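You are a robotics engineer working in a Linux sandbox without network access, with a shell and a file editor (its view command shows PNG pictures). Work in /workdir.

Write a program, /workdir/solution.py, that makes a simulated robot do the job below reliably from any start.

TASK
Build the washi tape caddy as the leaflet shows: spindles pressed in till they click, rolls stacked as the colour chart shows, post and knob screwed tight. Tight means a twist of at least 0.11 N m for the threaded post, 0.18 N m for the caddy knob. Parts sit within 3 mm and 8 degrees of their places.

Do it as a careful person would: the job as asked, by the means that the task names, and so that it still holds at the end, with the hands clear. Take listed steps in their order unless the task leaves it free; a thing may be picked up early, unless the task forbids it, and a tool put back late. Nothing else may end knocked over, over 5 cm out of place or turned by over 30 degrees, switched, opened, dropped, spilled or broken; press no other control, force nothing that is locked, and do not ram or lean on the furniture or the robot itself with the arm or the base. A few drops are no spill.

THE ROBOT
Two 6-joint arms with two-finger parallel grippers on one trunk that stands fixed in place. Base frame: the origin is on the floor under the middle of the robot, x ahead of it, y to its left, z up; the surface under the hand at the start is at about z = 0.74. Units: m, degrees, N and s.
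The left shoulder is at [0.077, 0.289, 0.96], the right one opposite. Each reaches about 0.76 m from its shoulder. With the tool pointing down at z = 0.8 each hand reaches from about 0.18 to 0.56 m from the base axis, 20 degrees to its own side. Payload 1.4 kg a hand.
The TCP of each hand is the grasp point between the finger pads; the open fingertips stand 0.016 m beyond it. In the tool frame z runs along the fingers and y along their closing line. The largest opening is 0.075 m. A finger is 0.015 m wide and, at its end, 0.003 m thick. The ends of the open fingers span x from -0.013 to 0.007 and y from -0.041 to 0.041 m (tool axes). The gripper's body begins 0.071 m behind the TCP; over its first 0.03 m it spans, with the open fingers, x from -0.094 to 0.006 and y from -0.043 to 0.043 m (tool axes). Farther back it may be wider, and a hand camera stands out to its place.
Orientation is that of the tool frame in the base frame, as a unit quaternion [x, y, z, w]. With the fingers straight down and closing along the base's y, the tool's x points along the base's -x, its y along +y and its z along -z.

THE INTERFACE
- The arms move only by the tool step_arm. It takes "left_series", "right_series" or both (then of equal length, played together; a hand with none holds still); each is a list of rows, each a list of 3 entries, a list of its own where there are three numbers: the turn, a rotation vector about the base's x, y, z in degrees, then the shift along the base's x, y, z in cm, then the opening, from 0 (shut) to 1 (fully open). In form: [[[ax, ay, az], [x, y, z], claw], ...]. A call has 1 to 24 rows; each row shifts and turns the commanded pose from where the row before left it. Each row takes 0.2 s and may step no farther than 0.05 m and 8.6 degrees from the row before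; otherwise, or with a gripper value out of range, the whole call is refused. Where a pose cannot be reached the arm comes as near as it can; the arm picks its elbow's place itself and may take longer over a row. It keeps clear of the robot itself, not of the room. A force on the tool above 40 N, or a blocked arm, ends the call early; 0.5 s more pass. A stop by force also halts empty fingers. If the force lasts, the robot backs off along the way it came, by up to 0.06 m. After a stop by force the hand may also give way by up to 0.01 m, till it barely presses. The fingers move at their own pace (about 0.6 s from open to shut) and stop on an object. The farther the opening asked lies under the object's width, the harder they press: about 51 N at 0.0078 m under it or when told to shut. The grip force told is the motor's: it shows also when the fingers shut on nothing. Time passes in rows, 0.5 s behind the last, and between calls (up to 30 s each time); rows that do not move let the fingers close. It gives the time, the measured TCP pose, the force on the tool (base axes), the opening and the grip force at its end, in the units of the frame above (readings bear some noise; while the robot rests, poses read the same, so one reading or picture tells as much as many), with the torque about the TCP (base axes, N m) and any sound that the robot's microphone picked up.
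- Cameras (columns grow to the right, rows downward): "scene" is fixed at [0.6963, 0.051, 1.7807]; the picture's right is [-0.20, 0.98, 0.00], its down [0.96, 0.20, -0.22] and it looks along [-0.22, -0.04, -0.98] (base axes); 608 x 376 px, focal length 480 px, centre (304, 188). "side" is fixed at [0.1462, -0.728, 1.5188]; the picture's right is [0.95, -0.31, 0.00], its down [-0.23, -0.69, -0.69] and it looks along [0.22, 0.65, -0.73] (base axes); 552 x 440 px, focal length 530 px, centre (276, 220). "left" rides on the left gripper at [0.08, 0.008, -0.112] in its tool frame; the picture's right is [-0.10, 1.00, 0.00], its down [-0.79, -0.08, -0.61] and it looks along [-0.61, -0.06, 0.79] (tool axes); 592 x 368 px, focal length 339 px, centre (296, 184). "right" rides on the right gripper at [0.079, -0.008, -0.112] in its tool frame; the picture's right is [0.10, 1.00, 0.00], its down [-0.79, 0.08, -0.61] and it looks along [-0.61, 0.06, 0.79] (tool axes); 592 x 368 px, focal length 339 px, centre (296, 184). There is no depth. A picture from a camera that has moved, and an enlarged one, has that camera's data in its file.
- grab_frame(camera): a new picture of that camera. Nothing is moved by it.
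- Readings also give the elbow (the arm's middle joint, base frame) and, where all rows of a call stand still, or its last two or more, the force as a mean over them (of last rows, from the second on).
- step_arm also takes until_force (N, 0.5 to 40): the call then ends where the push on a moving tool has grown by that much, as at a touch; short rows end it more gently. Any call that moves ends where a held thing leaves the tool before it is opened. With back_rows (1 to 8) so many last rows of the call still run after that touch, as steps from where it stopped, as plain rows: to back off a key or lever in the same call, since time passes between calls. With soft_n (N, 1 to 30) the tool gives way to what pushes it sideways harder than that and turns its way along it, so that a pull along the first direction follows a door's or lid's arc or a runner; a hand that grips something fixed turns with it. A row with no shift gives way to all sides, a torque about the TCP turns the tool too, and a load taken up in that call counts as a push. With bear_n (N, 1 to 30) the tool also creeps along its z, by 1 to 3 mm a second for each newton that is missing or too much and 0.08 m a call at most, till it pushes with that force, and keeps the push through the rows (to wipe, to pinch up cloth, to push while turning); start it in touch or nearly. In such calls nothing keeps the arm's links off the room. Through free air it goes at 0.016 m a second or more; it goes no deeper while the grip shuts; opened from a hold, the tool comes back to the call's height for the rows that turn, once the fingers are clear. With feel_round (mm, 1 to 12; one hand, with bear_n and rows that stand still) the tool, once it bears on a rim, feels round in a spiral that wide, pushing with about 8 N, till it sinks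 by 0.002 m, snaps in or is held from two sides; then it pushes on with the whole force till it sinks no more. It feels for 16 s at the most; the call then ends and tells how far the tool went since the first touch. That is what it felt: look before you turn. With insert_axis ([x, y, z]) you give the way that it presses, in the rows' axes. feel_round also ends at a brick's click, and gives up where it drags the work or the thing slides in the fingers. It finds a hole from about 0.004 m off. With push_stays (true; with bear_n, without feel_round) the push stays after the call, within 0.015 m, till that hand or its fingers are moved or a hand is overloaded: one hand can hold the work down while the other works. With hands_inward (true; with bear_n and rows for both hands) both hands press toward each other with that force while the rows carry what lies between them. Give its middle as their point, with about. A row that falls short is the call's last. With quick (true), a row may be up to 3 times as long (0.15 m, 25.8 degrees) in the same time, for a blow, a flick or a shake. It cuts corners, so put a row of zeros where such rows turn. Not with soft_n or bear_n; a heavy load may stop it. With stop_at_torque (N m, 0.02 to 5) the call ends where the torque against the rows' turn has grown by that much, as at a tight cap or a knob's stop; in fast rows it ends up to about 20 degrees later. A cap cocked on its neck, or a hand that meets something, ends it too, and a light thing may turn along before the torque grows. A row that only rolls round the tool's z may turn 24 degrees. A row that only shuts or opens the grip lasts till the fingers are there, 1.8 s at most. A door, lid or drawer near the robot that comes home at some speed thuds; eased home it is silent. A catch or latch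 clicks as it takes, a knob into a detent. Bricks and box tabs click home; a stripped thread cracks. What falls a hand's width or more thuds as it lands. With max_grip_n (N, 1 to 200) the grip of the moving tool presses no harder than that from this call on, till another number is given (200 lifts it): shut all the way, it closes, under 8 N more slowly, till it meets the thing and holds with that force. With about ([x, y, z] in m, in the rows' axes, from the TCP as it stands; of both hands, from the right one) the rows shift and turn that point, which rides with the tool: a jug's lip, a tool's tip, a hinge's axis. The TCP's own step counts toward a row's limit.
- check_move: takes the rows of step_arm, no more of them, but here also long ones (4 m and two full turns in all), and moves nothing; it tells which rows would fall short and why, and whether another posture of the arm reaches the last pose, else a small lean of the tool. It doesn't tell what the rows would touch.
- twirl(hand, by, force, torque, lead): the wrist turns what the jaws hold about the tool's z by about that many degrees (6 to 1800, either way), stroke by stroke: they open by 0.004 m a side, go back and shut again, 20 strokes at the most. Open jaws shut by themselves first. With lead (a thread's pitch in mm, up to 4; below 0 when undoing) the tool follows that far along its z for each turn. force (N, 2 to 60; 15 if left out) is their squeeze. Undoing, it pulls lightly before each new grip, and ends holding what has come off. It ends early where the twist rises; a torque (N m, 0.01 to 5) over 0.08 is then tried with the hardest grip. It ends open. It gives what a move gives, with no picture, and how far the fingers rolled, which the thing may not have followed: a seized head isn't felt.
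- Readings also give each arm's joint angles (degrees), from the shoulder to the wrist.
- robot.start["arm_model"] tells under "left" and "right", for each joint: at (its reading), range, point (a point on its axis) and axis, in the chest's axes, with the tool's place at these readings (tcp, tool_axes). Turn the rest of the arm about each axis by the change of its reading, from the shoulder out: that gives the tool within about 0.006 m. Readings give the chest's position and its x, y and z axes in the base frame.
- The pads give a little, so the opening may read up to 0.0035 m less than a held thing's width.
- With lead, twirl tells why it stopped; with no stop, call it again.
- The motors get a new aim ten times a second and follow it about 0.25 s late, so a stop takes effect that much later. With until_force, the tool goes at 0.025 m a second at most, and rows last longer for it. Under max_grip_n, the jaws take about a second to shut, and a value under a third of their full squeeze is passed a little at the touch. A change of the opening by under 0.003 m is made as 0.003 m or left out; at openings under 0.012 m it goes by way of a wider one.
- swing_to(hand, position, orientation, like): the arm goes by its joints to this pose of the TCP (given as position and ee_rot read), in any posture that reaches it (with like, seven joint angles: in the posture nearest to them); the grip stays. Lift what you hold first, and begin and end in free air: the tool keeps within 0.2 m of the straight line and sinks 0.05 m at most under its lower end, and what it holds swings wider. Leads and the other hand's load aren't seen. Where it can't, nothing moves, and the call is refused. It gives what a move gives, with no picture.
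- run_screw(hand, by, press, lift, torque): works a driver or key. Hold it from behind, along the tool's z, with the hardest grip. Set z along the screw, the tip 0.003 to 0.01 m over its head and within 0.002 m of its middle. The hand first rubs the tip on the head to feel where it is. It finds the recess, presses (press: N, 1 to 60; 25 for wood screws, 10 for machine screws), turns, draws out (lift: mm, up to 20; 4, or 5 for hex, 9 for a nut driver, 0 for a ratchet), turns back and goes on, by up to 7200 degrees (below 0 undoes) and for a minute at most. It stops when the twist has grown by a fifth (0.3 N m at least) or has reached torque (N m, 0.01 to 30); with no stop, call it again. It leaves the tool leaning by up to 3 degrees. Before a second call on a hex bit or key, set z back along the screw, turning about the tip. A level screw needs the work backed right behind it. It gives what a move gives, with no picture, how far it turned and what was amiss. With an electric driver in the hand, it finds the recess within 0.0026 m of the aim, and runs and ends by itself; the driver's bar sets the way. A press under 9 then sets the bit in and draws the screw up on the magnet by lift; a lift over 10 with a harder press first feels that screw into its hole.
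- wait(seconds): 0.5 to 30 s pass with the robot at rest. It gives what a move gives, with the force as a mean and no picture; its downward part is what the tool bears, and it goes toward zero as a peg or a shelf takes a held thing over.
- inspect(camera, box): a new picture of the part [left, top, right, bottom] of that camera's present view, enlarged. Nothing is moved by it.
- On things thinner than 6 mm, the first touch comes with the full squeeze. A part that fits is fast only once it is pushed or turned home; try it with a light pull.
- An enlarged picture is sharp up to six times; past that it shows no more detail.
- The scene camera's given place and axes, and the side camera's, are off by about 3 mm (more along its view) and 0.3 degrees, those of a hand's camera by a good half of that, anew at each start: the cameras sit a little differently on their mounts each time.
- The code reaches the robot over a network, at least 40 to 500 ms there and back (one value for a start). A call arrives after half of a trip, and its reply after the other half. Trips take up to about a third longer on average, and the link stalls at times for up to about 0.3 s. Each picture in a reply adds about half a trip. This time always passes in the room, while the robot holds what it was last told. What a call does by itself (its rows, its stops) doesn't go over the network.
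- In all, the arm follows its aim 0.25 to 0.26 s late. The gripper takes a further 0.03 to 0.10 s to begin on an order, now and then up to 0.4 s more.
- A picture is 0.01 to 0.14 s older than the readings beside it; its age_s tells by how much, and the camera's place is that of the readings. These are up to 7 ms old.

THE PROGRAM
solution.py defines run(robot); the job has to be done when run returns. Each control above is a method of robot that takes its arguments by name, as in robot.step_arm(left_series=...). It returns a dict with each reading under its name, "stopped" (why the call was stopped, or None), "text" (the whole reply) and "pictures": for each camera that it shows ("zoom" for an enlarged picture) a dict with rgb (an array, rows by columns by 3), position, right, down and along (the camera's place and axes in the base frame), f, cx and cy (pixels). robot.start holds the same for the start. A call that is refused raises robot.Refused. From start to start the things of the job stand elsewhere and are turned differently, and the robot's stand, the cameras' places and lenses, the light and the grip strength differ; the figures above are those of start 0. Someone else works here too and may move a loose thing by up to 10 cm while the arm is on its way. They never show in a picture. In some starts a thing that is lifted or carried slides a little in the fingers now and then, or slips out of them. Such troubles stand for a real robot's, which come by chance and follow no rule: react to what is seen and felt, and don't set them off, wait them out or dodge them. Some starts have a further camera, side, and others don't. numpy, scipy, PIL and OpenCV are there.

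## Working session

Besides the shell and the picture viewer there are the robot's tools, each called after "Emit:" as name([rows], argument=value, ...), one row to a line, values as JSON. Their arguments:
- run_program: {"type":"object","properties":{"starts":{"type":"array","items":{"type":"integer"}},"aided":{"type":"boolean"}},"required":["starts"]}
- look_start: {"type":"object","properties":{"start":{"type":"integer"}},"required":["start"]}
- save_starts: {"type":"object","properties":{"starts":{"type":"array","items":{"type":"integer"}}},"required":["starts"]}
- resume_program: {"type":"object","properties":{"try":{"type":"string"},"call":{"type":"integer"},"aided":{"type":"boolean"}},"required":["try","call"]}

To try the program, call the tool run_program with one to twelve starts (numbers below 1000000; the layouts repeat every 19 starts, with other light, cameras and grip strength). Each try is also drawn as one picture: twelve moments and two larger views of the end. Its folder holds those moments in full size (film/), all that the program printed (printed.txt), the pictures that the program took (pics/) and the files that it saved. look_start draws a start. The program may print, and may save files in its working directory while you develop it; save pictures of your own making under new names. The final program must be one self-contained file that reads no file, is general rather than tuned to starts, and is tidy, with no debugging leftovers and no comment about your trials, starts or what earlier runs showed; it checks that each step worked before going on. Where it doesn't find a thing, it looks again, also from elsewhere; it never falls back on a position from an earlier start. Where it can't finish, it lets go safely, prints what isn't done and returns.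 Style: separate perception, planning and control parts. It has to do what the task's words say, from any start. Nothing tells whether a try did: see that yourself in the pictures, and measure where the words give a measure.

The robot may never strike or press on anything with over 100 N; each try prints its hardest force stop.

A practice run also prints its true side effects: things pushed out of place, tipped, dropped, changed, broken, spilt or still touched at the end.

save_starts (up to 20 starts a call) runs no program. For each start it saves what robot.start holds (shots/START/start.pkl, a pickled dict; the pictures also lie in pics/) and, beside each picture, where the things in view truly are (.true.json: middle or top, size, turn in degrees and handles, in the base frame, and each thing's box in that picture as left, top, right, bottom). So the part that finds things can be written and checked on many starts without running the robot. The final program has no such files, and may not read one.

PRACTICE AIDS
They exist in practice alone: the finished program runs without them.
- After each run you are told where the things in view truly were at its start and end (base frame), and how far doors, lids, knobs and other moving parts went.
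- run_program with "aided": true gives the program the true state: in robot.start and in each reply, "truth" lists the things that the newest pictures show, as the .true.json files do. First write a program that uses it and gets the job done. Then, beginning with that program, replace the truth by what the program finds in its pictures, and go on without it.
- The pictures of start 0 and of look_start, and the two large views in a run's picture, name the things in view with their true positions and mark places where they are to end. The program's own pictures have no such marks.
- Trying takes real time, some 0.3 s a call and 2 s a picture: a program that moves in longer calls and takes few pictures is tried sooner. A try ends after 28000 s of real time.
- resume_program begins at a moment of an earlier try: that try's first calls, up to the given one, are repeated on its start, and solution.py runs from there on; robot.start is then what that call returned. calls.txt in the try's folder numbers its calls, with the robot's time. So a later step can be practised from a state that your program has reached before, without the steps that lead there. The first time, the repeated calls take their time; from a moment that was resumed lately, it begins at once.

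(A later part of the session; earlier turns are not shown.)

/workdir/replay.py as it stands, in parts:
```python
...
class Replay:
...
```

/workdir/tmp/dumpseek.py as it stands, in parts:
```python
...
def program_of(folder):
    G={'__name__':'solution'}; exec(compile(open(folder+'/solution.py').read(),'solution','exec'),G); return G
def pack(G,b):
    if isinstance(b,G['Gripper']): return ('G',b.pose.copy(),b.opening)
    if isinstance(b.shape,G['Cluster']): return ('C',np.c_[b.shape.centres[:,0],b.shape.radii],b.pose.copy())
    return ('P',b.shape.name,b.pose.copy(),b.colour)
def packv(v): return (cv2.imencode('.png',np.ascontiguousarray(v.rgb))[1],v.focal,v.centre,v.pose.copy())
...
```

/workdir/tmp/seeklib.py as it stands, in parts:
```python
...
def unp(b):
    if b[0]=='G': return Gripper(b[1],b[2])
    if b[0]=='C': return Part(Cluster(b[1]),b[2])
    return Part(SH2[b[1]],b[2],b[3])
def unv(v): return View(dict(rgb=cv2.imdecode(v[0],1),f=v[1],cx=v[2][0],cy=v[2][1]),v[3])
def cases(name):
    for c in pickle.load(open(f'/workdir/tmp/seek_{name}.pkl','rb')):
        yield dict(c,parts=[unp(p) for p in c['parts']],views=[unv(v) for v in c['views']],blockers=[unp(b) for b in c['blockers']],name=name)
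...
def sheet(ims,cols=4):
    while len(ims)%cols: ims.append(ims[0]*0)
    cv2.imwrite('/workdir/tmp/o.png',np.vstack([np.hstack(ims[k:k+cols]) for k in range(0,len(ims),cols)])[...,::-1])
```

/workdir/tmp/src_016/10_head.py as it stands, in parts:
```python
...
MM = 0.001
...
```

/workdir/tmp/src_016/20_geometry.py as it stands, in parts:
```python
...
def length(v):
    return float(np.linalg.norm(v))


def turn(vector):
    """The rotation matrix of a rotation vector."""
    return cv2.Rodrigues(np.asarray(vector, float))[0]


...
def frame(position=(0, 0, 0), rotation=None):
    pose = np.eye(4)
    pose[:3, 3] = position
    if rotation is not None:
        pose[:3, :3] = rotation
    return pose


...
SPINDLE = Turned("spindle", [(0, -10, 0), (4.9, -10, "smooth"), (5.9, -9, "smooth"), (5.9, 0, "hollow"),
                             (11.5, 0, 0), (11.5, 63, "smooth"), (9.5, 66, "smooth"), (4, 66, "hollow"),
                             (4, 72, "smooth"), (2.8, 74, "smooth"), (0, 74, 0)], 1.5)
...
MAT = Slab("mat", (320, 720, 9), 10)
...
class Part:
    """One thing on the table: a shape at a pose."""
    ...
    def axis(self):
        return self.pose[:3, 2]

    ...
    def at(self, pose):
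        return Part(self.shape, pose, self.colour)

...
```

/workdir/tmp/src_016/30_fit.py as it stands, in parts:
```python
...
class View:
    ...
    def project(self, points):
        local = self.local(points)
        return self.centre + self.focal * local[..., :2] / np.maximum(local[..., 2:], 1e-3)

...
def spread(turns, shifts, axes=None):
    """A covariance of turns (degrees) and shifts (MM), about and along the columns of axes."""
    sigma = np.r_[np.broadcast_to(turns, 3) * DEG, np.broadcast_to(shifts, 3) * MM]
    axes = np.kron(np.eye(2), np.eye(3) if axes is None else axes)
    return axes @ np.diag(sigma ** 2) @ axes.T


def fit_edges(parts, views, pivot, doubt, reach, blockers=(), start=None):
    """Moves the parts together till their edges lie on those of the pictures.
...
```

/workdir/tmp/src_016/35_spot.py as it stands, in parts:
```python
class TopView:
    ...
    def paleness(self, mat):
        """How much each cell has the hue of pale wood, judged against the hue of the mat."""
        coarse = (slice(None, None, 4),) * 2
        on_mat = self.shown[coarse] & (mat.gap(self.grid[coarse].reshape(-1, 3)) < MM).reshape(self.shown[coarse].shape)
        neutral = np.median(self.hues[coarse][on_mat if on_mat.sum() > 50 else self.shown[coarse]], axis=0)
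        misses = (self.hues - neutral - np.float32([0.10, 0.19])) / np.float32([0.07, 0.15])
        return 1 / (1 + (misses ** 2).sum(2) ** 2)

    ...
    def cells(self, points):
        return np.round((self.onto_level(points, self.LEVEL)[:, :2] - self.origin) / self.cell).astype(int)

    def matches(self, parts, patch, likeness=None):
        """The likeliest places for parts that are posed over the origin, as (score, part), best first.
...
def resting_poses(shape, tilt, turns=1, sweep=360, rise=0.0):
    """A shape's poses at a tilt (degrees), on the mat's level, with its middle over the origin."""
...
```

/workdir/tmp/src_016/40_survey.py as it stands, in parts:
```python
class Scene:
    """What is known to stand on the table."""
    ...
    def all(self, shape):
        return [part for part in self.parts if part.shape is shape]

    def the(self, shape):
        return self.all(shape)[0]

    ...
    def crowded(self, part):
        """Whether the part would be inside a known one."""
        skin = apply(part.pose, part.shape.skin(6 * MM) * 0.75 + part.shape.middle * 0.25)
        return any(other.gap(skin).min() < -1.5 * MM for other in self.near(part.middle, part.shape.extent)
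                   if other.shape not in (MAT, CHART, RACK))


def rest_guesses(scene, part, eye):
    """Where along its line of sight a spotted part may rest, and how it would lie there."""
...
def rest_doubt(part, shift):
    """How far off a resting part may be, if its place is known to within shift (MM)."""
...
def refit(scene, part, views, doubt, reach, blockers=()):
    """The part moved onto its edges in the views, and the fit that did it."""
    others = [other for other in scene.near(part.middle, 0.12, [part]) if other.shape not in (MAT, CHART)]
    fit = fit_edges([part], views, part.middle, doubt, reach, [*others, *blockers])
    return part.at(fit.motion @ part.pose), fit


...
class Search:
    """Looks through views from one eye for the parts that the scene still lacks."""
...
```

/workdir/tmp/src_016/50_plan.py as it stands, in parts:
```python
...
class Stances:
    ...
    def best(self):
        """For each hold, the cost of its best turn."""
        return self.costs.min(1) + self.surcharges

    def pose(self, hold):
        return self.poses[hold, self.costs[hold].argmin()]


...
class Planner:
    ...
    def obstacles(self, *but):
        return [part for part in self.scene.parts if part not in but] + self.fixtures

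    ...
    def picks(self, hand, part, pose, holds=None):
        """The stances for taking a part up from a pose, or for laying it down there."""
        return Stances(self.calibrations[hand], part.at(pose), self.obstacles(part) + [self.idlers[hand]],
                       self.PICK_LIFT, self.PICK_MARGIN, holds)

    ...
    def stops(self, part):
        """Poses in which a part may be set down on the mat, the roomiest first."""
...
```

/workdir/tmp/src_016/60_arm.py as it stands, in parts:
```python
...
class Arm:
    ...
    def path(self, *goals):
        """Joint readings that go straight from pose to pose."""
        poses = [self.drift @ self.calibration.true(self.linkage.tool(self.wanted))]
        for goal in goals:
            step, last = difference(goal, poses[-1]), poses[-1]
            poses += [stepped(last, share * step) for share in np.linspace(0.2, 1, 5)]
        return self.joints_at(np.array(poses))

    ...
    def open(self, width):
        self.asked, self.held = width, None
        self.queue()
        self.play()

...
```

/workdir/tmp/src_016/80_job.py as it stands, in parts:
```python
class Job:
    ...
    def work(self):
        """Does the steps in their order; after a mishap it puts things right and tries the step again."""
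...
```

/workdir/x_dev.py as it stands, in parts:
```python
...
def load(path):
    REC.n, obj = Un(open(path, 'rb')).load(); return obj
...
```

```bash
cd /workdir && cat > tmp/f2.py <<'E'
from seeklib import *
FL=frame(Z*66*MM,turn(X*np.pi))
ims=[]
for s in (20,22,25,27,28,29,30,32,33,34,36,37):
    for c in cases(f'sp{s}'):
        p=c['parts'][0]; m,sup,seen=c['fit']; p=p.at(m@p.pose); V=c['views']; B=c['blockers']
        if c['who']=='grasp':
            doubt=spread(0.4,2.5)+rest_doubt(p,1.5)
            r=[fit_edges([g],V,g.middle,doubt,4*MM,B) for g in (p,p.at(p.pose@FL))]
        else:
            r=[fit_edges([g],V,g.middle,spread(1,1.5),3*MM,B) for g in (p,p.at(p.pose@FL))]
        d=r[0].merit-r[1].merit
        print(s,c['n'],c['who'],c['caller'],f'up={p.axis[2]:.1f} {sup:.2f}/{seen}  {r[0].support:.2f}/{r[0].seen} vs {r[1].support:.2f}/{r[1].seen}  {r[0].merit:.1f} {r[1].merit:.1f}', '<<<' if d<.5 else '')
E
python tmp/f2.py
```

```text
20 152 grasp fetch up=-0.0 0.29/161  0.43/162 vs 0.30/181  3.6 2.0 
20 154 grasp fetch up=-0.0 0.78/162  0.72/162 vs 0.59/181  7.3 5.9 
20 162 see_held present up=1.0 0.77/234  0.76/234 vs 0.62/266  9.4 7.7 
20 198 grasp fetch up=-0.0 0.15/168  0.15/168 vs 0.13/179  0.0 -0.2 <<<
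20 200 grasp fetch up=0.0 0.91/180  0.90/180 vs 0.61/180  10.1 6.2 
20 208 see_held present up=1.0 0.80/277  0.81/277 vs 0.55/292  10.9 6.9 
20 278 grasp fetch up=0.0 0.78/181  0.79/181 vs 0.59/181  8.6 5.9 
20 286 see_held present up=1.0 0.45/293  0.45/293 vs 0.39/258  5.1 3.9 
20 350 grasp fetch up=-0.0 0.83/161  0.80/161 vs 0.68/182  8.3 7.1 
20 358 see_held present up=1.0 0.80/289  0.81/288 vs 0.55/319  11.3 7.1 
20 382 grasp fetch up=0.0 0.79/172  0.79/172 vs 0.59/196  8.4 6.2 
20 396 grasp fetch up=-0.0 0.09/180  0.10/180 vs 0.10/182  -0.7 -0.6 <<<
20 398 grasp fetch up=0.0 0.79/180  0.78/180 vs 0.52/182  8.5 5.0 
20 406 see_held present up=1.0 0.72/282  0.73/282 vs 0.43/288  9.8 4.8 
22 150 grasp fetch up=0.0 0.82/181  0.83/181 vs 0.56/206  9.1 5.9 
22 158 see_held present up=1.0 0.81/253  0.85/254 vs 0.61/259  11.2 7.3 
22 177 grasp fetch up=-0.0 0.19/162  0.22/163 vs 0.23/181  0.8 1.0 <<<
22 179 grasp fetch up=-0.0 0.90/132  0.88/133 vs 0.69/157  8.5 6.8 
22 190 see_held present up=1.0 0.82/206  0.82/206 vs 0.57/233  9.6 6.4 
22 206 grasp fetch up=0.0 0.19/171  0.16/164 vs 0.15/193  0.2 -0.0 <<<
22 208 grasp fetch up=-0.0 0.91/172  0.91/172 vs 0.62/193  10.0 6.5 
22 220 grasp fetch up=0.0 0.76/182  0.75/182 vs 0.52/182  8.1 5.0 
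22 228 see_held present up=1.0 0.74/284  0.74/284 vs 0.47/280  10.0 5.4 
25 145 grasp fetch up=0.0 0.85/180  0.85/180 vs 0.57/182  9.4 5.7 
25 153 see_held present up=1.0 0.91/232  0.91/232 vs 0.52/223  11.6 5.6 
25 181 grasp fetch up=-0.0 0.92/163  0.91/163 vs 0.75/182  9.7 8.2 
25 188 see_held present up=1.0 0.89/194  0.89/194 vs 0.62/215  10.3 7.0 
25 204 grasp fetch up=-0.0 0.93/188  0.93/188 vs 0.73/168  10.7 7.6 
25 217 grasp fetch up=0.0 0.86/183  0.87/183 vs 0.62/183  9.7 6.4 
25 225 see_held present up=1.0 0.85/279  0.86/278 vs 0.61/279  11.9 7.7 
27 149 grasp fetch up=0.0 0.91/173  0.91/174 vs 0.60/177  10.0 5.9 
27 159 see_held present up=1.0 0.82/232  0.83/232 vs 0.59/225  10.3 6.6 
27 179 grasp fetch up=-0.0 0.25/173  0.24/173 vs 0.20/198  1.1 0.7 <<<
27 181 grasp fetch up=0.0 0.94/174  0.94/174 vs 0.53/197  10.4 5.3 
27 193 grasp fetch up=-0.0 0.13/182  0.14/182 vs 0.13/182  -0.2 -0.3 <<<
27 201 see_held present up=1.0 0.82/286  0.83/286 vs 0.48/274  11.5 5.4 
27 219 grasp fetch up=-0.0 0.87/163  0.85/161 vs 0.70/181  8.9 7.4 
27 231 grasp fetch up=-0.0 0.25/162  0.24/162 vs 0.23/179  1.1 1.0 <<<
27 253 grasp fetch up=0.0 0.80/182  0.80/182 vs 0.57/182  8.8 5.6 
27 262 see_held present up=1.0 0.75/271  0.75/271 vs 0.42/265  9.8 4.3 
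27 463 grasp fetch up=0.0 0.00/0  0.00/0 vs 0.00/0  -0.0 -0.0 <<<
27 465 grasp fetch up=-0.0 0.96/14  0.93/47 vs 0.92/49  5.3 5.4 <<<
27 467 grasp fetch up=-0.0 0.00/0  0.00/0 vs 0.00/0  -0.0 -0.0 <<<
27 469 grasp fetch up=-0.0 0.72/67  0.70/68 vs 0.73/71  4.6 4.9 <<<
27 471 grasp fetch up=-0.0 0.78/65  0.79/65 vs 0.77/69  5.2 5.1 <<<
28 145 grasp fetch up=-0.0 0.78/153  0.85/153 vs 0.70/164  8.7 7.0 
28 147 grasp fetch up=-0.0 0.89/144  0.87/144 vs 0.74/158  8.7 7.4 
28 155 see_held present up=1.0 0.75/278  0.75/278 vs 0.56/310  10.0 7.2 
28 172 grasp fetch up=0.0 0.75/196  0.75/196 vs 0.53/176  8.4 5.0 
28 182 grasp fetch up=-0.0 0.73/182  0.72/182 vs 0.48/182  7.6 4.4 
28 190 see_held present up=1.0 0.82/289  0.83/289 vs 0.57/281  11.6 7.0 
28 218 grasp fetch up=-0.2 0.67/186  0.66/186 vs 0.60/179  6.9 6.0 
28 229 grasp fetch up=-0.0 0.72/166  0.85/156 vs 0.54/155  8.7 4.9 
28 231 grasp fetch up=-0.0 0.74/180  0.77/180 vs 0.55/180  8.3 5.4 
28 239 see_held present up=1.0 0.77/275  0.77/275 vs 0.54/280  10.3 6.5 
29 146 grasp fetch up=-0.0 0.89/162  0.87/162 vs 0.69/183  9.2 7.4 
29 154 see_held present up=1.0 0.87/270  0.87/271 vs 0.62/301  11.8 8.1 
29 171 grasp fetch up=0.0 0.14/195  0.16/195 vs 0.11/171  0.1 -0.5 
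29 173 grasp fetch up=0.0 0.93/180  0.93/180 vs 0.64/162  10.4 6.2 
29 184 grasp fetch up=-0.0 0.37/182  0.72/182 vs 0.52/182  7.7 5.0 
29 191 see_held present up=1.0 0.82/290  0.80/290 vs 0.44/282  11.1 4.9 
29 215 grasp fetch up=0.0 0.10/177  0.16/177 vs 0.10/162  0.1 -0.6 
29 217 grasp fetch up=0.0 0.89/184  0.90/184 vs 0.67/172  10.1 6.8 
29 229 grasp fetch up=-0.0 0.21/180  0.30/180 vs 0.25/182  2.1 1.4 
29 236 see_held present up=1.0 0.82/283  0.82/283 vs 0.49/287  11.3 5.7 
30 145 grasp fetch up=-0.0 0.22/162  0.33/163 vs 0.32/182  2.3 2.3 <<<
30 147 grasp fetch up=-0.0 0.83/134  0.84/134 vs 0.70/157  8.0 6.8 
30 160 grasp fetch up=-0.0 0.17/182  0.16/182 vs 0.16/182  0.1 0.2 <<<
30 162 grasp fetch up=0.0 0.64/182  0.64/182 vs 0.48/182  6.6 4.5 
30 170 see_held present up=1.0 0.85/242  0.85/242 vs 0.59/235  11.0 6.7 
30 187 grasp fetch up=-0.0 0.11/158  0.12/153 vs 0.11/192  -0.4 -0.6 <<<
30 189 grasp fetch up=0.0 0.81/159  0.81/159 vs 0.50/180  8.3 4.7 
30 202 grasp fetch up=0.0 0.83/181  0.83/181 vs 0.57/182  9.2 5.7 
30 212 see_held present up=1.0 0.77/286  0.73/285 vs 0.50/293  9.7 6.0 
30 274 grasp fetch up=0.0 0.71/182  0.71/182 vs 0.54/182  7.5 5.2 
30 283 see_held present up=1.0 0.79/290  0.78/288 vs 0.50/299  10.7 6.0 
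30 300 grasp fetch up=0.0 0.93/111  0.94/111 vs 0.94/98  8.3 7.8 
30 315 grasp fetch up=0.0 0.78/180  0.77/180 vs 0.47/180  8.3 4.2 
30 323 see_held present up=1.0 0.74/278  0.76/278 vs 0.48/281  10.2 5.5 
32 152 grasp fetch up=0.0 0.27/185  0.31/185 vs 0.46/185  2.2 4.2 <<<
32 154 grasp fetch up=0.0 0.61/183  0.61/183 vs 0.90/183  6.2 10.2 <<<
32 163 see_held present up=1.0 0.46/233  0.42/238 vs 0.78/234  4.2 9.7 <<<
32 177 see_held press_home up=1.0 0.61/203  0.63/189 vs 0.72/217  6.6 8.3 <<<
32 214 grasp perform up=1.0 0.63/144  0.63/143 vs 0.78/166  5.8 8.1 <<<
32 225 see_held press_home up=1.0 0.68/155  0.69/156 vs 0.80/153  6.7 8.1 <<<
32 243 grasp perform up=1.0 0.71/154  0.72/154 vs 0.83/177  7.0 9.0 <<<
32 254 see_held press_home up=1.0 0.55/180  0.66/165 vs 0.80/167  6.6 8.4 <<<
32 272 grasp perform up=1.0 0.62/88  0.62/88 vs 0.86/110  4.4 7.4 <<<
32 283 see_held press_home up=1.0 0.72/100  0.72/100 vs 0.89/109  5.7 7.7 <<<
32 301 grasp fetch up=0.0 0.85/162  0.84/162 vs 0.61/157  8.8 5.8 
32 311 see_held present up=1.0 0.78/294  0.81/294 vs 0.45/291  11.2 5.1 
32 328 grasp fetch up=0.0 0.50/182  0.49/182 vs 0.52/182  4.6 4.9 <<<
32 374 grasp fetch up=-0.3 0.00/0  0.00/0 vs 0.00/0  -0.0 -0.0 <<<
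32 461 grasp fetch up=0.0 0.13/95  0.15/94 vs 0.11/100  0.0 -0.4 <<<
32 464 grasp fetch up=-0.0 0.72/59  0.77/51 vs 0.74/51  4.4 4.2 <<<
32 467 grasp fetch up=-0.1 0.94/47  0.87/47 vs 0.88/52  4.9 5.3 <<<
32 475 see_held present up=1.0 0.46/277  0.47/277 vs 0.29/305  5.3 2.5 
32 478 see_held present up=1.0 0.56/271  0.57/277 vs 0.42/316  6.9 4.7 
32 481 see_held present up=1.0 0.76/242  0.76/242 vs 0.48/271  9.5 5.4 
33 147 grasp fetch up=-0.0 0.74/162  0.87/162 vs 0.74/182  9.2 8.0 
33 149 grasp fetch up=-0.0 0.90/161  0.90/161 vs 0.75/177  9.5 8.0 
33 158 see_held present up=1.0 0.90/281  0.91/281 vs 0.60/303  12.8 7.8 
33 173 grasp fetch up=0.0 0.16/159  0.15/159 vs 0.09/183  -0.1 -0.8 
33 175 grasp fetch up=-0.0 0.99/120  0.99/120 vs 0.80/146  9.2 7.9 
33 186 see_held present up=1.0 0.89/198  0.89/199 vs 0.64/215  10.4 7.1 
33 203 grasp fetch up=-0.0 0.36/158  0.39/158 vs 0.55/183  3.0 5.4 <<<
33 217 grasp fetch up=-0.0 0.76/162  0.76/162 vs 0.86/181  7.8 9.5 <<<
33 226 see_held present up=1.0 0.60/247  0.61/245 vs 0.85/292  7.1 12.0 <<<
33 240 see_held press_home up=1.0 0.58/197  0.65/220 vs 0.73/243  7.5 9.1 <<<
34 149 grasp fetch up=1.0 0.79/157  0.80/157 vs 0.64/175  8.2 6.5 
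34 157 see_held present up=1.0 0.83/242  0.83/244 vs 0.52/261  10.7 6.0 
34 171 grasp fetch up=-0.0 0.06/163  0.09/162 vs 0.10/181  -0.8 -0.6 <<<
34 173 grasp fetch up=-0.0 0.84/163  0.84/159 vs 0.68/182  8.7 7.1 
34 181 see_held present up=1.0 0.88/273  0.88/273 vs 0.56/330  12.1 7.5 
34 199 grasp fetch up=-0.0 0.10/182  0.11/182 vs 0.11/182  -0.6 -0.6 <<<
34 202 grasp fetch up=-0.0 0.72/172  0.88/172 vs 0.50/192  9.6 4.9 
34 213 grasp fetch up=-0.0 0.19/163  0.19/163 vs 0.17/181  0.6 0.2 <<<
34 222 see_held present up=1.0 0.86/238  0.86/238 vs 0.57/269  10.9 6.9 
36 147 grasp fetch up=-0.0 0.84/182  0.84/182 vs 0.60/179  9.3 6.0 
36 154 see_held present up=1.0 0.79/156  0.78/155 vs 0.64/148  7.9 6.0 
36 170 grasp fetch up=-0.0 0.85/159  0.80/159 vs 0.66/183  8.1 6.9 
36 178 see_held present up=1.0 0.83/268  0.83/267 vs 0.54/313  11.1 6.8 
36 193 grasp fetch up=0.0 0.53/153  0.81/155 vs 0.64/179  8.2 6.6 
36 204 see_held present up=1.0 0.66/220  0.72/223 vs 0.54/256  8.6 6.2 
37 147 grasp fetch up=0.0 0.44/163  0.84/159 vs 0.59/182  8.7 6.0 
37 149 grasp fetch up=-0.0 0.85/163  0.80/163 vs 0.68/182  8.3 7.2 
37 157 see_held present up=1.0 0.85/266  0.85/266 vs 0.57/294  11.4 7.2 
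37 173 grasp fetch up=-0.0 0.08/162  0.20/162 vs 0.19/182  0.7 0.5 <<<
37 175 grasp fetch up=-0.0 0.81/161  0.80/161 vs 0.87/182  8.3 9.7 <<<
37 182 see_held present up=1.0 0.66/201  0.66/200 vs 0.85/224  7.2 10.4 <<<
37 196 see_held press_home up=1.0 0.66/178  0.67/179 vs 0.66/207  6.9 7.3 <<<
37 214 grasp perform up=1.0 0.75/159  0.75/157 vs 0.82/183  7.5 9.1 <<<
37 224 see_held press_home up=1.0 0.56/162  0.59/160 vs 0.73/168  5.5 7.5 <<<
37 242 grasp perform up=1.0 0.73/155  0.72/155 vs 0.84/175  7.1 9.1 <<<
37 254 see_held press_home up=1.0 0.67/172  0.70/196 vs 0.65/212  7.7 7.3 <<<
37 272 grasp perform up=1.0 0.65/159  0.65/159 vs 0.75/175  6.4 7.9 <<<
37 282 see_held press_home up=1.0 0.56/185  0.60/200 vs 0.58/192  6.4 5.9 
37 289 grasp fetch up=0.0 0.35/147  0.36/147 vs 0.33/161  2.5 2.3 <<<
37 291 grasp fetch up=0.0 0.95/130  0.95/130 vs 0.76/154  9.1 7.6 
37 300 see_held present up=1.0 0.65/250  0.66/251 vs 0.53/280  8.1 6.4 
```

```bash
cd /workdir && cat tmp/pecks.py; for k in post spindle roll plate knob; do echo == $k; python tmp/pecks.py 016 $k | tail -n 4 | cut -c1-300; done; for s in 20 22 25 29 30 34 36; do echo $s $(awk '/STEP/{if(n)printf "%s:%d ",name,n; name=$3; n=0} /peck/{n++} END{printf "%s:%d\n",name,n}' runs/016_start$s/notes.txt); done
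```

```text
import sys,re,glob,numpy as np
np.set_printoptions(precision=1,suppress=True,linewidth=220)
want=sys.argv[2]
tot=[]
for f in sorted(glob.glob(f'/workdir/runs/{sys.argv[1]}_start*/notes.txt')):
    step=None; cur=[]; hand=lean=None
    def flush(end):
        global cur
        if cur and want in step:
            print(f.split('/')[-2][9:],step,hand,lean,len(cur),end,' '.join(f'({a[3]:.1f},{a[4]:.1f},{a[5]:.1f})' for a in cur)); tot.append(len(cur))
        cur=[]
    for l in open(f):
        if 'STEP' in l: flush('ok'); step=' '.join(l.split()[2:-1])
        if 'MISHAP' in l: flush('FAIL' if 'go on' in l else 'ok?')
        m=re.search(r'pick .* (left|right) \d',l)
        if m: hand=m.group(1)
        m=re.search(r'place \S+ lean (\S+)',l)
        if m: lean=round(float(m.group(1)))
        m=re.search(r'peck \d+ before \[(.*?)\] after \[(.*?)\]',l)
        if m: cur.append(np.array(m.group(2).split(),float))
    flush('ok')
print(np.bincount(tot))
== post
34 post left 35 1 ok (-0.2,0.3,-5.8)
36 post right 35 1 ok (-0.3,-0.1,-5.6)
37 post right 0 1 ok (-0.2,0.7,-5.9)
[ 0 11  1]
== spindle
37 back spindle right 45 1 ok (-0.0,0.1,-5.4)
37 left spindle right 45 1 ok? (-0.4,-1.6,-4.8)
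37 right spindle left 45 1 ok (0.8,-0.2,-4.7)
[ 0 21  8  0  3  2  0  0  1  0  4]
== roll
37 blue roll right 0 1 ok (-0.2,-0.5,-5.3)
37 teal roll right 30 1 ok (0.1,0.4,-5.6)
37 green roll right 0 1 ok (0.3,1.5,-5.0)
[  0 124   3   1   1   0   0   0   0   0   3]
== plate
37 plate right 0 11 FAIL (0.1,-0.1,-6.0) (0.3,-0.1,1.9) (0.7,-0.1,1.1) (1.2,-0.7,0.8) (0.5,-0.0,1.8) (-0.9,-0.1,2.3) (0.5,-0.3,0.1) (-0.5,-0.7,1.1) (-0.9,-1.4,1.4) (-0.5,-0.8,1.8) (-0.9,-1.1,1.9)
37 plate left 40 11 FAIL (-1.0,-0.0,-5.2) (0.2,-0.2,1.2) (-0.1,-0.2,1.0) (-0.1,0.3,1.1) (0.3,-0.1,1.5) (0.7,0.2,1.2) (0.7,0.3,0.8) (0.9,0.6,1.3) (0.4,-0.7,1.8) (0.7,0.1,1.4) (1.2,0.9,1.1)
37 plate right 25 10 FAIL (-0.9,-0.5,-5.5) (-1.2,-0.2,0.7) (1.2,-0.7,1.9) (0.5,-1.0,2.2) (-1.6,-0.4,0.2) (-0.7,-0.2,-0.2) (0.1,-0.6,-0.4) (0.2,-0.2,-0.3) (0.3,-0.1,-0.0) (-0.0,1.1,0.7)
[0 0 8 0 0 0 0 0 0 0 1 4]
== knob
32 knob left 15 1 ok (0.1,0.0,-2.0)
34 knob left 25 1 ok (0.1,-0.5,-1.7)
36 knob right 45 1 ok (-0.3,-0.7,-1.2)
[0 6 1 1]
20 post:1 back:8 left:10 left:10 left:4 right:2 black:1 brown:1 grey:1 white:1 red:1 orange:1 yellow:1 pink:1 purple:1 blue:1 teal:1 green:1 plate:2 knob:3
22 post:1 back:2 left:1 right:2 black:1 brown:1 grey:1 white:1 red:1 orange:1 yellow:1 pink:1 purple:1 blue:1 teal:1 green:1 plate:2 knob:2
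25 post:1 back:5 left:1 right:2 black:1 brown:1 grey:1 white:1 red:1 orange:1 yellow:1 pink:1 purple:1 blue:1 teal:1 green:2 plate:2 knob:1
29 post:1 back:1 left:4 right:1 black:1 brown:1 grey:1 white:1 red:1 orange:1 yellow:1 pink:1 purple:1 blue:1 teal:1 green:1 plate:2 knob:1
30 post:1 back:1 left:10 left:1 right:2 black:1 brown:1 grey:1 white:1 red:1 orange:1 yellow:2 pink:1 purple:1 blue:1 teal:1 green:1 plate:2 knob:1
34 post:1 back:1 left:2 right:1 black:1 brown:1 grey:1 white:1 red:1 orange:1 yellow:1 pink:3 purple:1 blue:1 teal:1 green:1 plate:2 knob:1
36 post:1 back:1 left:1 right:1 black:1 brown:1 grey:1 white:1 red:1 orange:1 yellow:1 pink:1 purple:1 blue:1 teal:1 green:1 plate:2 knob:1
```

```bash
cd /workdir && grep -n -A40 "STEP plate" runs/016_start33/notes.txt | grep -v "anchor\|follow" | cut -c1-200 | head -40; ls runs/016_start33
```

```text
487:[638] STEP plate 1060
488-[640] pick plate right 1.077 sup=0.89/124 d=[-0.33 -0.34 -0.04  1.52 -1.89 -0.41] sd=[0.24 0.16 0.13 0.35 0.08 0.38]
489-[642] shut 0.0315 28.6 [ 0.09 -0.19  0.09  1.22  0.04 -0.5 ]
491-[644] place 0.7977 lean 25
494-[647]   held sup=0.41/483 d=[-0.31  0.57 -0.71  0.7  -0.08  0.28] sd=[0.22 0.19 0.23 0.4  0.19 0.25] near 5.633 6.698 8.07
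495-[647] align [  0.32  -0.38   1.29   6.96  -0.75 -22.6 ]
498-[650]   held sup=0.73/477 d=[ 0.03 -0.12  0.18 -2.07  0.08  1.44] sd=[0.16 0.16 0.18 0.24 0.19 0.17] near 12.6 12.51 0.0973
501-[653]   held sup=0.70/482 d=[ 0.09  5.81  0.32 -0.   -0.21  0.58] sd=[0.15 0.15 0.17 0.24 0.18 0.17] wide 0.7789 12.18 8.069
502-[653] peck 0 before [-0.06 -0.21  0.96 -2.24 -1.01  3.14] after [0.34 5.94 1.34 1.1  0.55 0.04] aside [0. 0.] [3.1, 1.4, 3.8]
505-[656]   held sup=0.70/496 d=[ 0.57  4.05  0.48  0.33  0.19 -0.24] sd=[0.14 0.14 0.18 0.24 0.19 0.15] wide 0.4427 12.31 6.402
506-[656] peck 1 before [-0.34 -5.94 -1.34 -1.1  -0.55  3.46] after [ 0.4   3.45  0.64  1.11 -1.76  0.32] aside [-0.  0.] [0.0, -1.7, 4.1]
509-[659]   held sup=0.72/502 d=[ 0.08  0.09  0.23  0.18  0.15 -0.03] sd=[0.15 0.14 0.2  0.25 0.2  0.15] near 12.68 12.25 0.09439
510-[659] peck 2 before [-0.4  -3.45 -0.64 -1.11  1.76  3.18] after [ 0.22  0.77  0.46 -0.56  0.74 -5.41] aside [ 0. -0.] [0.9, -0.3, 1.4]
513-[662]   held sup=0.69/495 d=[-0.24  3.99 -0.01  1.1  -0.06  0.14] sd=[0.14 0.14 0.19 0.25 0.19 0.15] wide 0.5001 11.92 6.6
514-[662] peck 2 before [-0.22 -0.77 -0.46  0.56 -0.74  0.91] after [ 0.32  3.78  0.45 -0.05  0.02  0.58] aside [ 0. -0.] [-1.7, -0.7, 3.6]
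517-[665]   held sup=0.65/487 d=[ 0.45  4.75  0.07 -1.01  0.    0.73] sd=[0.14 0.14 0.21 0.25 0.2  0.14] wide 0.8257 11.01 8.971
518-[665] peck 3 before [-0.32 -3.78 -0.45  0.05 -0.02  2.92] after [ 0.    5.08  0.73 -0.14  0.43  0.36] aside [0. 0.] [-0.5, -0.4, 4.5]
521-[668]   held sup=0.67/495 d=[ 0.15  3.61 -0.05 -0.21 -0.05  0.25] sd=[0.13 0.14 0.22 0.26 0.22 0.14] wide 1.505 11.62 3.981
522-[668] peck 4 before [-0.   -5.08 -0.73  0.14 -0.43  3.14] after [ 0.17  3.35  0.35 -0.02  0.63  1.55] aside [-1.74 -0.24] [0.3, -0.1, 3.8]
525-[671]   held sup=0.65/488 d=[ 0.38  4.85  0.08 -0.32  0.13  0.54] sd=[0.13 0.14 0.25 0.28 0.32 0.15] wide 0.2094 11.15 6.594
526-[671] peck 5 before [-0.17 -3.35 -0.35  0.02 -0.63  1.95] after [ 0.53  5.43  0.64 -0.11  0.39  0.66] aside [ 1.44 -1.01] [-1.9, -0.7, 3.5]
527-   [672] None ['heard: pop']
--
545:[683] STEP plate 1125
546-[684] MISHAP the plate can't be laid down
547:[684] STEP plate 1129
548-[685] MISHAP the plate can't be laid down
549:[685] STEP plate 1132
550-[686] MISHAP the plate can't be laid down
551:[686] STEP plate 1134
552-[686] MISHAP the plate can't be laid down
553:[686] STEP plate 1134
554-[686] MISHAP the plate can't be laid down
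555:[686] STEP plate 1134
556-[686] MISHAP the plate can't be laid down
calls.txt
ck_0.pkl
ck_1.pkl
ck_10.pkl
ck_11.pkl
ck_12.pkl
ck_13.pkl
ck_14.pkl
ck_15.pkl
ck_16.pkl
ck_2.pkl
ck_3.pkl
ck_4.pkl
ck_5.pkl
ck_6.pkl
ck_7.pkl
ck_8.pkl
ck_9.pkl
film
film.png
notes.txt
pics
printed.txt
record.pkl
solution.py
```

```bash
cd /workdir && cat > tmp/p1.py <<'E'
import sys; sys.path.insert(0,'/workdir'); sys.path.insert(0,'/workdir/tmp')
from dumpseek import *
Refused=Replay.Refused
class Stop(BaseException): pass
folder=sys.argv[1]
G=program_of(folder)
def landing(P,hand,part,grip,stops):
    print(hand,len(stops),np.round(G['inverse'](grip),3)); 
    for p in P.obstacles(part): print(p.name,np.round(p.middle,3),end='; ')
    for stop in stops[:40:4]:
        print(np.round(stop[:3,3],3),[round(P.picks(hand,part,G['raised'](stop,r/1000),G['inverse'](grip)[None]).best[0],1) for r in (0,8,20)])
    raise Stop
G['Planner'].landing=landing
R=Replay(folder); G['REC']=G['Rec'](R); J=G['load'](folder+'/ck_16.pkl'); R.k=G['REC'].n
try: J.work()
except Stop: pass
E
python tmp/p1.py runs/016_start33; python tmp/p1.py runs/016_start37; grep "MISHAP" runs/016_start37/notes.txt
```

```text
plate: the plate does not go on
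right 40 [[-0.45  0.    0.9   0.03]
 [ 0.02  1.    0.01 -0.  ]
 [-0.9   0.02 -0.44  0.01]
 [ 0.    0.    0.    1.  ]]
mat [ 0.51 -0.12  0.74]; chart [ 0.41 -0.12  0.75]; base [ 0.54 -0.12  0.76]; spindle [ 0.52 -0.08  0.8 ]; spindle [ 0.59 -0.12  0.8 ]; post [ 0.54 -0.12  0.81]; spindle [ 0.52 -0.15  0.8 ]; red roll [ 0.52 -0.08  0.77]; yellow roll [ 0.52 -0.08  0.8 ]; orange roll [ 0.52 -0.08  0.79]; pink roll [ 0.52 -0.08  0.82]; purple roll [ 0.52 -0.15  0.77]; black roll [ 0.59 -0.12  0.77]; brown roll [ 0.59 -0.12  0.79]; grey roll [ 0.59 -0.12  0.8 ]; white roll [ 0.59 -0.12  0.82]; blue roll [ 0.52 -0.15  0.79]; rack [0.61 0.08 0.76]; green roll [ 0.52 -0.15  0.82]; teal roll [ 0.51 -0.15  0.8 ]; knob [ 0.31 -0.29  0.76]; robot's bench [0.05 0.   0.84]; leaflet [ 0.78 -0.12  0.88]; post's pin [ 0.61 -0.26  0.75]; plate's riser [ 0.58 -0.37  0.75]; [0.41 0.   0.75] [np.float64(100.0), np.float64(100.0), np.float64(100.0)]
[0.43 0.04 0.75] [np.float64(100.0), np.float64(100.0), np.float64(100.0)]
[ 0.39 -0.06  0.75] [np.float64(100.0), np.float64(100.0), np.float64(100.0)]
[0.39 0.07 0.75] [np.float64(100.0), np.float64(100.0), np.float64(100.0)]
[0.49 0.04 0.75] [np.float64(100.0), np.float64(100.0), np.float64(100.0)]
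[0.43 0.1  0.75] [np.float64(100.0), np.float64(100.0), np.float64(100.0)]
[0.39 0.14 0.75] [np.float64(100.0), np.float64(100.0), np.float64(100.0)]
[0.49 0.1  0.75] [np.float64(100.0), np.float64(100.0), np.float64(100.0)]
[0.47 0.15 0.75] [np.float64(100.0), np.float64(100.0), np.float64(100.0)]
[ 0.39 -0.18  0.75] [np.float64(100.8), np.float64(100.6), np.float64(100.3)]
plate: the plate does not go on
right 40 [[-0.47  0.02  0.88  0.03]
 [-0.02  1.   -0.04  0.  ]
 [-0.88 -0.04 -0.47  0.01]
 [ 0.    0.    0.    1.  ]]
mat [ 0.41 -0.07  0.74]; chart [ 0.31 -0.07  0.75]; base [ 0.47 -0.07  0.76]; brown roll [ 0.51 -0.07  0.79]; white roll [ 0.51 -0.07  0.82]; black roll [ 0.51 -0.07  0.77]; spindle [ 0.51 -0.07  0.8 ]; post [ 0.47 -0.07  0.81]; spindle [ 0.45 -0.11  0.8 ]; grey roll [ 0.51 -0.07  0.8 ]; spindle [ 0.44 -0.04  0.8 ]; rack [0.51 0.13 0.76]; green roll [ 0.45 -0.11  0.82]; purple roll [ 0.45 -0.12  0.77]; blue roll [ 0.45 -0.11  0.79]; orange roll [ 0.45 -0.04  0.79]; yellow roll [ 0.44 -0.04  0.8 ]; red roll [ 0.44 -0.03  0.77]; pink roll [ 0.45 -0.03  0.82]; teal roll [ 0.45 -0.11  0.8 ]; knob [ 0.19 -0.06  0.76]; robot's bench [0.05 0.   0.84]; leaflet [ 0.68 -0.07  0.88]; post's pin [ 0.51 -0.21  0.75]; plate's riser [ 0.48 -0.32  0.75]; [0.34 0.04 0.75] [np.float64(100.0), np.float64(100.0), np.float64(34.8)]
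[0.39 0.07 0.75] [np.float64(100.0), np.float64(100.0), np.float64(100.0)]
[0.32 0.   0.75] [np.float64(100.0), np.float64(100.0), np.float64(100.0)]
[ 0.3  -0.06  0.75] [np.float64(100.0), np.float64(100.0), np.float64(100.0)]
[0.34 0.1  0.75] [np.float64(100.0), np.float64(100.0), np.float64(34.8)]
[0.3  0.07 0.75] [np.float64(100.0), np.float64(100.0), np.float64(100.0)]
[0.39 0.14 0.75] [np.float64(100.0), np.float64(100.0), np.float64(100.0)]
[ 0.3  -0.12  0.75] [np.float64(100.2), np.float64(100.2), np.float64(100.2)]
[0.3  0.14 0.75] [np.float64(100.0), np.float64(100.0), np.float64(100.0)]
[0.34 0.17 0.75] [np.float64(100.0), np.float64(100.0), np.float64(34.8)]
[200] MISHAP the left spindle is not seen to be home
[228] MISHAP the left spindle is not seen to be home
[258] MISHAP the left spindle is not seen to be home
[427] MISHAP the red roll does not go on
[644] MISHAP the plate does not go on
[716] MISHAP the plate does not go on
[788] MISHAP the plate does not go on
[858] MISHAP the plate does not go on
[859] MISHAP the plate can't be laid down
[860] MISHAP the plate can't be laid down
[861] MISHAP the plate can't be laid down
```

```bash
cd /workdir && cat > tmp/dumpsearch.py <<'E'
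"""replays a run and saves every Search.run situation after the preparation"""
import sys; sys.path.insert(0,'/workdir'); sys.path.insert(0,'/workdir/tmp')
from dumpseek import *
Refused=Replay.Refused
class Stop(BaseException): pass
folder,ck,last=sys.argv[1],sys.argv[2],int(sys.argv[3])
G=program_of(folder); out=[]; inner=G['Search'].run
def run(S,wanted):
    before=list(S.scene.parts); inner(S,wanted)
    out.append(dict(n=G['REC'].n,views=[packv(v) for v in S.views],region=S.region,parts=[pack(G,p) for p in before],blockers=[pack(G,b) for b in S.blockers],after=[pack(G,p) for p in S.scene.parts if p not in before],wanted=[w[0].name for w in wanted]))
    print(G['REC'].n,len(S.views),[(p.name,np.round(p.middle,3).tolist()) for p in S.scene.parts if p not in before and p.shape is G['SPINDLE']])
G['Search'].run=run
R=Replay(folder,stop=last); G['REC']=G['Rec'](R); J=G['load'](folder+f'/ck_{ck}.pkl'); R.k=G['REC'].n
try: J.work()
except (End,Exception) as e: print(type(e).__name__,e)
pickle.dump(out,open('tmp/seek_se'+folder.split('start')[-1]+'.pkl','wb'))
E
(python tmp/dumpsearch.py runs/016_start27 3 900 > tmp/d1.txt 2>&1 & python tmp/dumpsearch.py runs/016_start32 3 480 > tmp/d2.txt 2>&1; wait; cat tmp/d1.txt tmp/d2.txt | cut -c1-200); grep -i "spindle" runs/016_start27/printed.txt runs/016_start32/printed.txt | cut -c1-250 | tail -20; grep "set down" runs/016_start{27,32}/notes.txt
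```

```text
right spindle: the spindle is not where it was
248 12 [('spindle', [0.462, -0.082, 0.761])]
right spindle: the spindle does not go on
318 12 []
318 12 []
330 1 []
332 1 []
334 1 []
336 1 []
340 1 []
342 1 [('spindle', [0.67, -0.036, 0.771])]
right spindle: no hand can get at the spindle
356 12 []
356 12 []
368 1 []
370 1 []
372 1 []
374 1 []
378 1 []
380 1 []
382 1 []
384 1 []
right spindle: the right spindle is not found
399 12 []
399 12 []
411 1 []
413 1 []
415 1 []
417 1 []
421 1 []
423 1 [('spindle', [0.67, -0.036, 0.77])]
right spindle: no hand can get at the spindle
437 12 []
437 12 []
449 1 []
451 1 []
453 1 []
455 1 []
459 1 [('spindle', [0.612, -0.007, 0.778])]
right spindle: the fingers did not close on the spindle
494 12 []
494 12 []
506 1 []
508 1 []
510 1 []
512 1 []
516 1 []
518 1 [('spindle', [0.673, -0.034, 0.77])]
right spindle: no hand can get at the spindle
Mishap the right spindle has failed 7 times
right spindle: the left arm was stopped: stopped in row 1 (left hand): the force on the tool passed its limit at 40 N (the readings are from after the stop); the commanded pose is now the measured one
348 9 []
348 9 []
360 1 []
362 1 []
364 1 []
366 1 []
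370 1 [('spindle', [0.536, 0.045, 0.77])]
right spindle: the fingers did not close on the spindle
395 9 []
395 9 []
407 1 []
409 1 []
411 1 []
413 1 []
417 1 []
419 1 []
421 1 []
423 1 []
right spindle: the right spindle is not found
435 9 []
435 9 []
447 1 []
449 1 []
451 1 []
453 1 []
457 1 [('spindle', [0.549, 0.048, 0.765])]
End end of record
runs/016_start27/printed.txt:right spindle: the spindle is not where it was
runs/016_start27/printed.txt:right spindle: the spindle does not go on
runs/016_start27/printed.txt:right spindle: no hand can get at the spindle
runs/016_start27/printed.txt:right spindle: the right spindle is not found
runs/016_start27/printed.txt:right spindle: no hand can get at the spindle
runs/016_start27/printed.txt:right spindle: the fingers did not close on the spindle
runs/016_start27/printed.txt:right spindle: no hand can get at the spindle
runs/016_start27/printed.txt:Stopped: the right spindle has failed 7 times.
runs/016_start27/printed.txt:Not done: right spindle, black roll, brown roll, grey roll, white roll, red roll, orange roll, yellow roll, pink roll, purple roll, blue roll, teal roll, green roll, plate, knob.
runs/016_start32/printed.txt:back spindle: the back spindle is not seen to be home
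runs/016_start32/printed.txt:back spindle: the back spindle is not seen to be home
runs/016_start32/printed.txt:back spindle: the back spindle is not seen to be home
runs/016_start32/printed.txt:back spindle: the back spindle is not seen to be home
runs/016_start32/printed.txt:right spindle: the left arm was stopped: stopped in row 1 (left hand): the force on the tool passed its limit at 40 N (the readings are from after the stop); the commanded pose is now the measured one
runs/016_start32/printed.txt:right spindle: the fingers did not close on the spindle
runs/016_start32/printed.txt:right spindle: the right spindle is not found
runs/016_start27/notes.txt:[184] set down spindle [0.42 0.09 0.76] 0.4789 0 0
runs/016_start27/notes.txt:[223] set down spindle [ 0.48 -0.05  0.76] 1.358 0 0
runs/016_start27/notes.txt:[296] set down spindle [ 0.47 -0.06  0.76] 1.818 0 0
```

```bash
cd /workdir && cat > tmp/s1.py <<'E'
from seeklib import *
def cs(name):
    for c in pickle.load(open(f'/workdir/tmp/seek_{name}.pkl','rb')):
        yield dict(c,parts=[unp(p) for p in c['parts']],views=[unv(v) for v in c['views']],blockers=[unp(b) for b in c['blockers']],after=[unp(p) for p in c['after']])
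if __name__=='__main__':
    ims=[]
    for name,spot in (('se27',[.47,-.06,.76]),('se32',None)):
        for c in cs(name):
            if name=='se27' and c['n'] in (318,330,332,336,340) and len(ims)<6:
                P=np.array(spot); v=max(c['views'],key=lambda v:np.minimum(v.project(P),v.size-v.project(P)).min())
                im=v.rgb.copy(); u=v.project(P); cv2.circle(im,(int(u[0]),int(u[1])),40,(255,0,0),1); ims.append(cv2.resize(im,(592,368)))
    sheet(ims,3)
E
python tmp/s1.py; grep -n "spindle" runs/016_start32/notes.txt | sed -n '20,32p' | cut -c1-220
```

```text
450:[374] pick spindle left 5.001 sup=0.87/55 d=[ 2.15 -4.17  0.77  3.55  5.38  2.29] sd=[4.44 2.34 1.18 2.08 0.97 2.01]
457:[379] MISHAP the fingers did not close on the spindle
458:[379] STEP right spindle 874.5
487:[423] MISHAP the right spindle is not found
488:[423] STEP right spindle 1004
513:[461] pick spindle right 3.86 sup=0.95/49 d=[  2.97  -5.1   12.42 -17.96   8.86   1.92] sd=[4.16 3.17 0.18 1.72 1.25 2.14]
516:[464] pick spindle left 5.005 sup=0.72/59 d=[ 0.94 -4.39 -1.97 -0.56 -3.21  8.48] sd=[4.11 2.96 0.29 1.63 1.1  1.32]
519:[467] pick spindle right 2.508 sup=0.96/49 d=[ 3.2  -4.81  0.58  0.36  1.09  0.92] sd=[4.17 3.04 0.72 2.03 1.4  1.67]
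```

View /workdir/tmp/o.png

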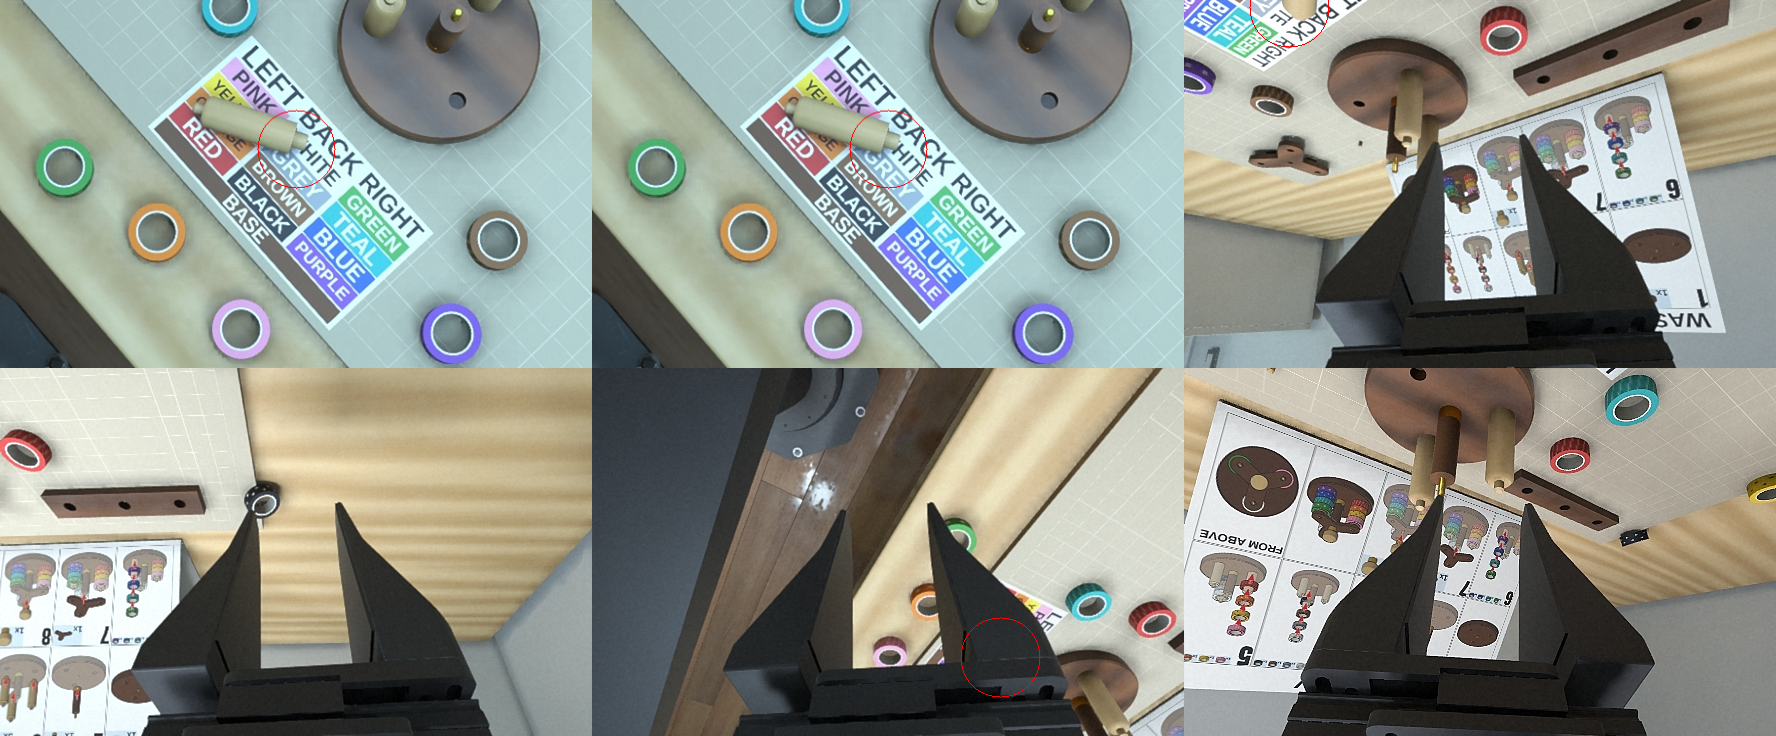

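```bash
cd /workdir && cat > tmp/s2.py <<'E'
from s1 import *
ims=[]
for name,n in (('se27',318),('se32',348),('se32',395)):
    c=[c for c in cs(name) if c['n']==n][-1]
    sc=Scene(); sc.parts=c['parts']; S=Search(sc,c['views'],c['blockers'][1:],c['region'])
    top=S.top(SPINDLE); lk=top.paleness(sc.the(MAT))
    parts=[Part(SPINDLE,p) for p in resting_poses(SPINDLE,90,45,360,0)]
    for L in (lk,None):
        print(name,n,'likeness' if L is not None else 'plain'); tried=[]
        for score,p in top.matches(parts,.25,L):
            if all(length(p.middle-o.middle)>15*MM for o in tried):
                tried.append(p); g=[g for g in rest_guesses(sc,p,top.eye) if not sc.crowded(g)]
                f=[refit(sc,q,S.views,rest_doubt(q,3),3*MM,S.blockers)[1].support for q in g]
                print('  ',round(score,2),np.round(p.middle,3),np.round(f,2),'lk',lk[tuple(top.cells(p.face).T)].mean().round(2))
                if len(tried)==6: break
    ims+=[np.uint8(np.dstack([abs(top.field)*255]*3)),np.uint8(np.dstack([lk*255]*3))]
sheet([cv2.resize(i[::-1,::-1][40:-40,40:-40],None,fx=1,fy=1) for i in ims[:4]],2)
E
python tmp/s2.py
```

```text
se27 318 likeness
   0.46 [ 0.457 -0.025  0.76 ] [0.74] lk 0.98
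   0.29 [0.3   0.352 0.76 ] [0.27] lk 1.0
   0.26 [0.349 0.451 0.76 ] [0.07] lk 1.0
   0.26 [0.663 0.523 0.76 ] [0.07] lk 1.0
   0.26 [0.349 0.469 0.76 ] [0.05] lk 1.0
   0.26 [0.298 0.336 0.76 ] [0.27] lk 1.0
se27 318 plain
   0.47 [ 0.457 -0.025  0.76 ] [0.74] lk 0.98
   0.43 [0.252 0.389 0.76 ] [0.58] lk 0.03
   0.35 [0.254 0.114 0.76 ] [0.51] lk 0.41
   0.34 [0.199 0.389 0.76 ] [0.55] lk 0.05
   0.34 [0.254 0.091 0.76 ] [0.51] lk 0.33
   0.32 [ 0.426 -0.028  0.76 ] [0.28] lk 0.04
se32 348 likeness
   0.29 [0.233 0.34  0.76 ] [0.26] lk 1.0
   0.28 [ 0.8   -0.331  0.76 ] [0.17] lk 0.99
   0.28 [0.205 0.253 0.76 ] [0.39] lk 0.98
   0.27 [0.366 0.428 0.76 ] [0.11] lk 0.91
   0.27 [ 0.75  -0.317  0.76 ] [0.17] lk 0.99
   0.26 [ 0.645 -0.291  0.76 ] [0.14] lk 1.0
se32 348 plain
   0.39 [0.279 0.084 0.76 ] [0.28] lk 0.04
   0.38 [0.348 0.058 0.76 ] [0.27] lk 0.02
   0.36 [0.257 0.084 0.76 ] [0.27] lk 0.24
   0.35 [0.348 0.002 0.76 ] [0.31] lk 0.02
   0.35 [ 0.257 -0.025  0.76 ] [0.33] lk 0.26
   0.35 [0.348 0.027 0.76 ] [0.32] lk 0.02
se32 395 likeness
   0.29 [0.233 0.34  0.76 ] [0.27] lk 1.0
   0.28 [0.205 0.253 0.76 ] [0.36] lk 0.98
   0.28 [ 0.8   -0.331  0.76 ] [0.19] lk 0.99
   0.27 [0.366 0.428 0.76 ] [0.11] lk 0.91
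   0.27 [ 0.75  -0.317  0.76 ] [0.17] lk 0.99
   0.26 [0.202 0.535 0.76 ] [0.09] lk 1.0
se32 395 plain
   0.38 [0.348 0.058 0.76 ] [0.26] lk 0.02
   0.38 [0.279 0.084 0.76 ] [0.28] lk 0.04
   0.36 [0.257 0.084 0.76 ] [0.27] lk 0.24
   0.35 [0.348 0.002 0.76 ] [0.31] lk 0.02
   0.35 [ 0.257 -0.025  0.76 ] [0.33] lk 0.26
   0.35 [0.348 0.027 0.76 ] [0.31] lk 0.02
```

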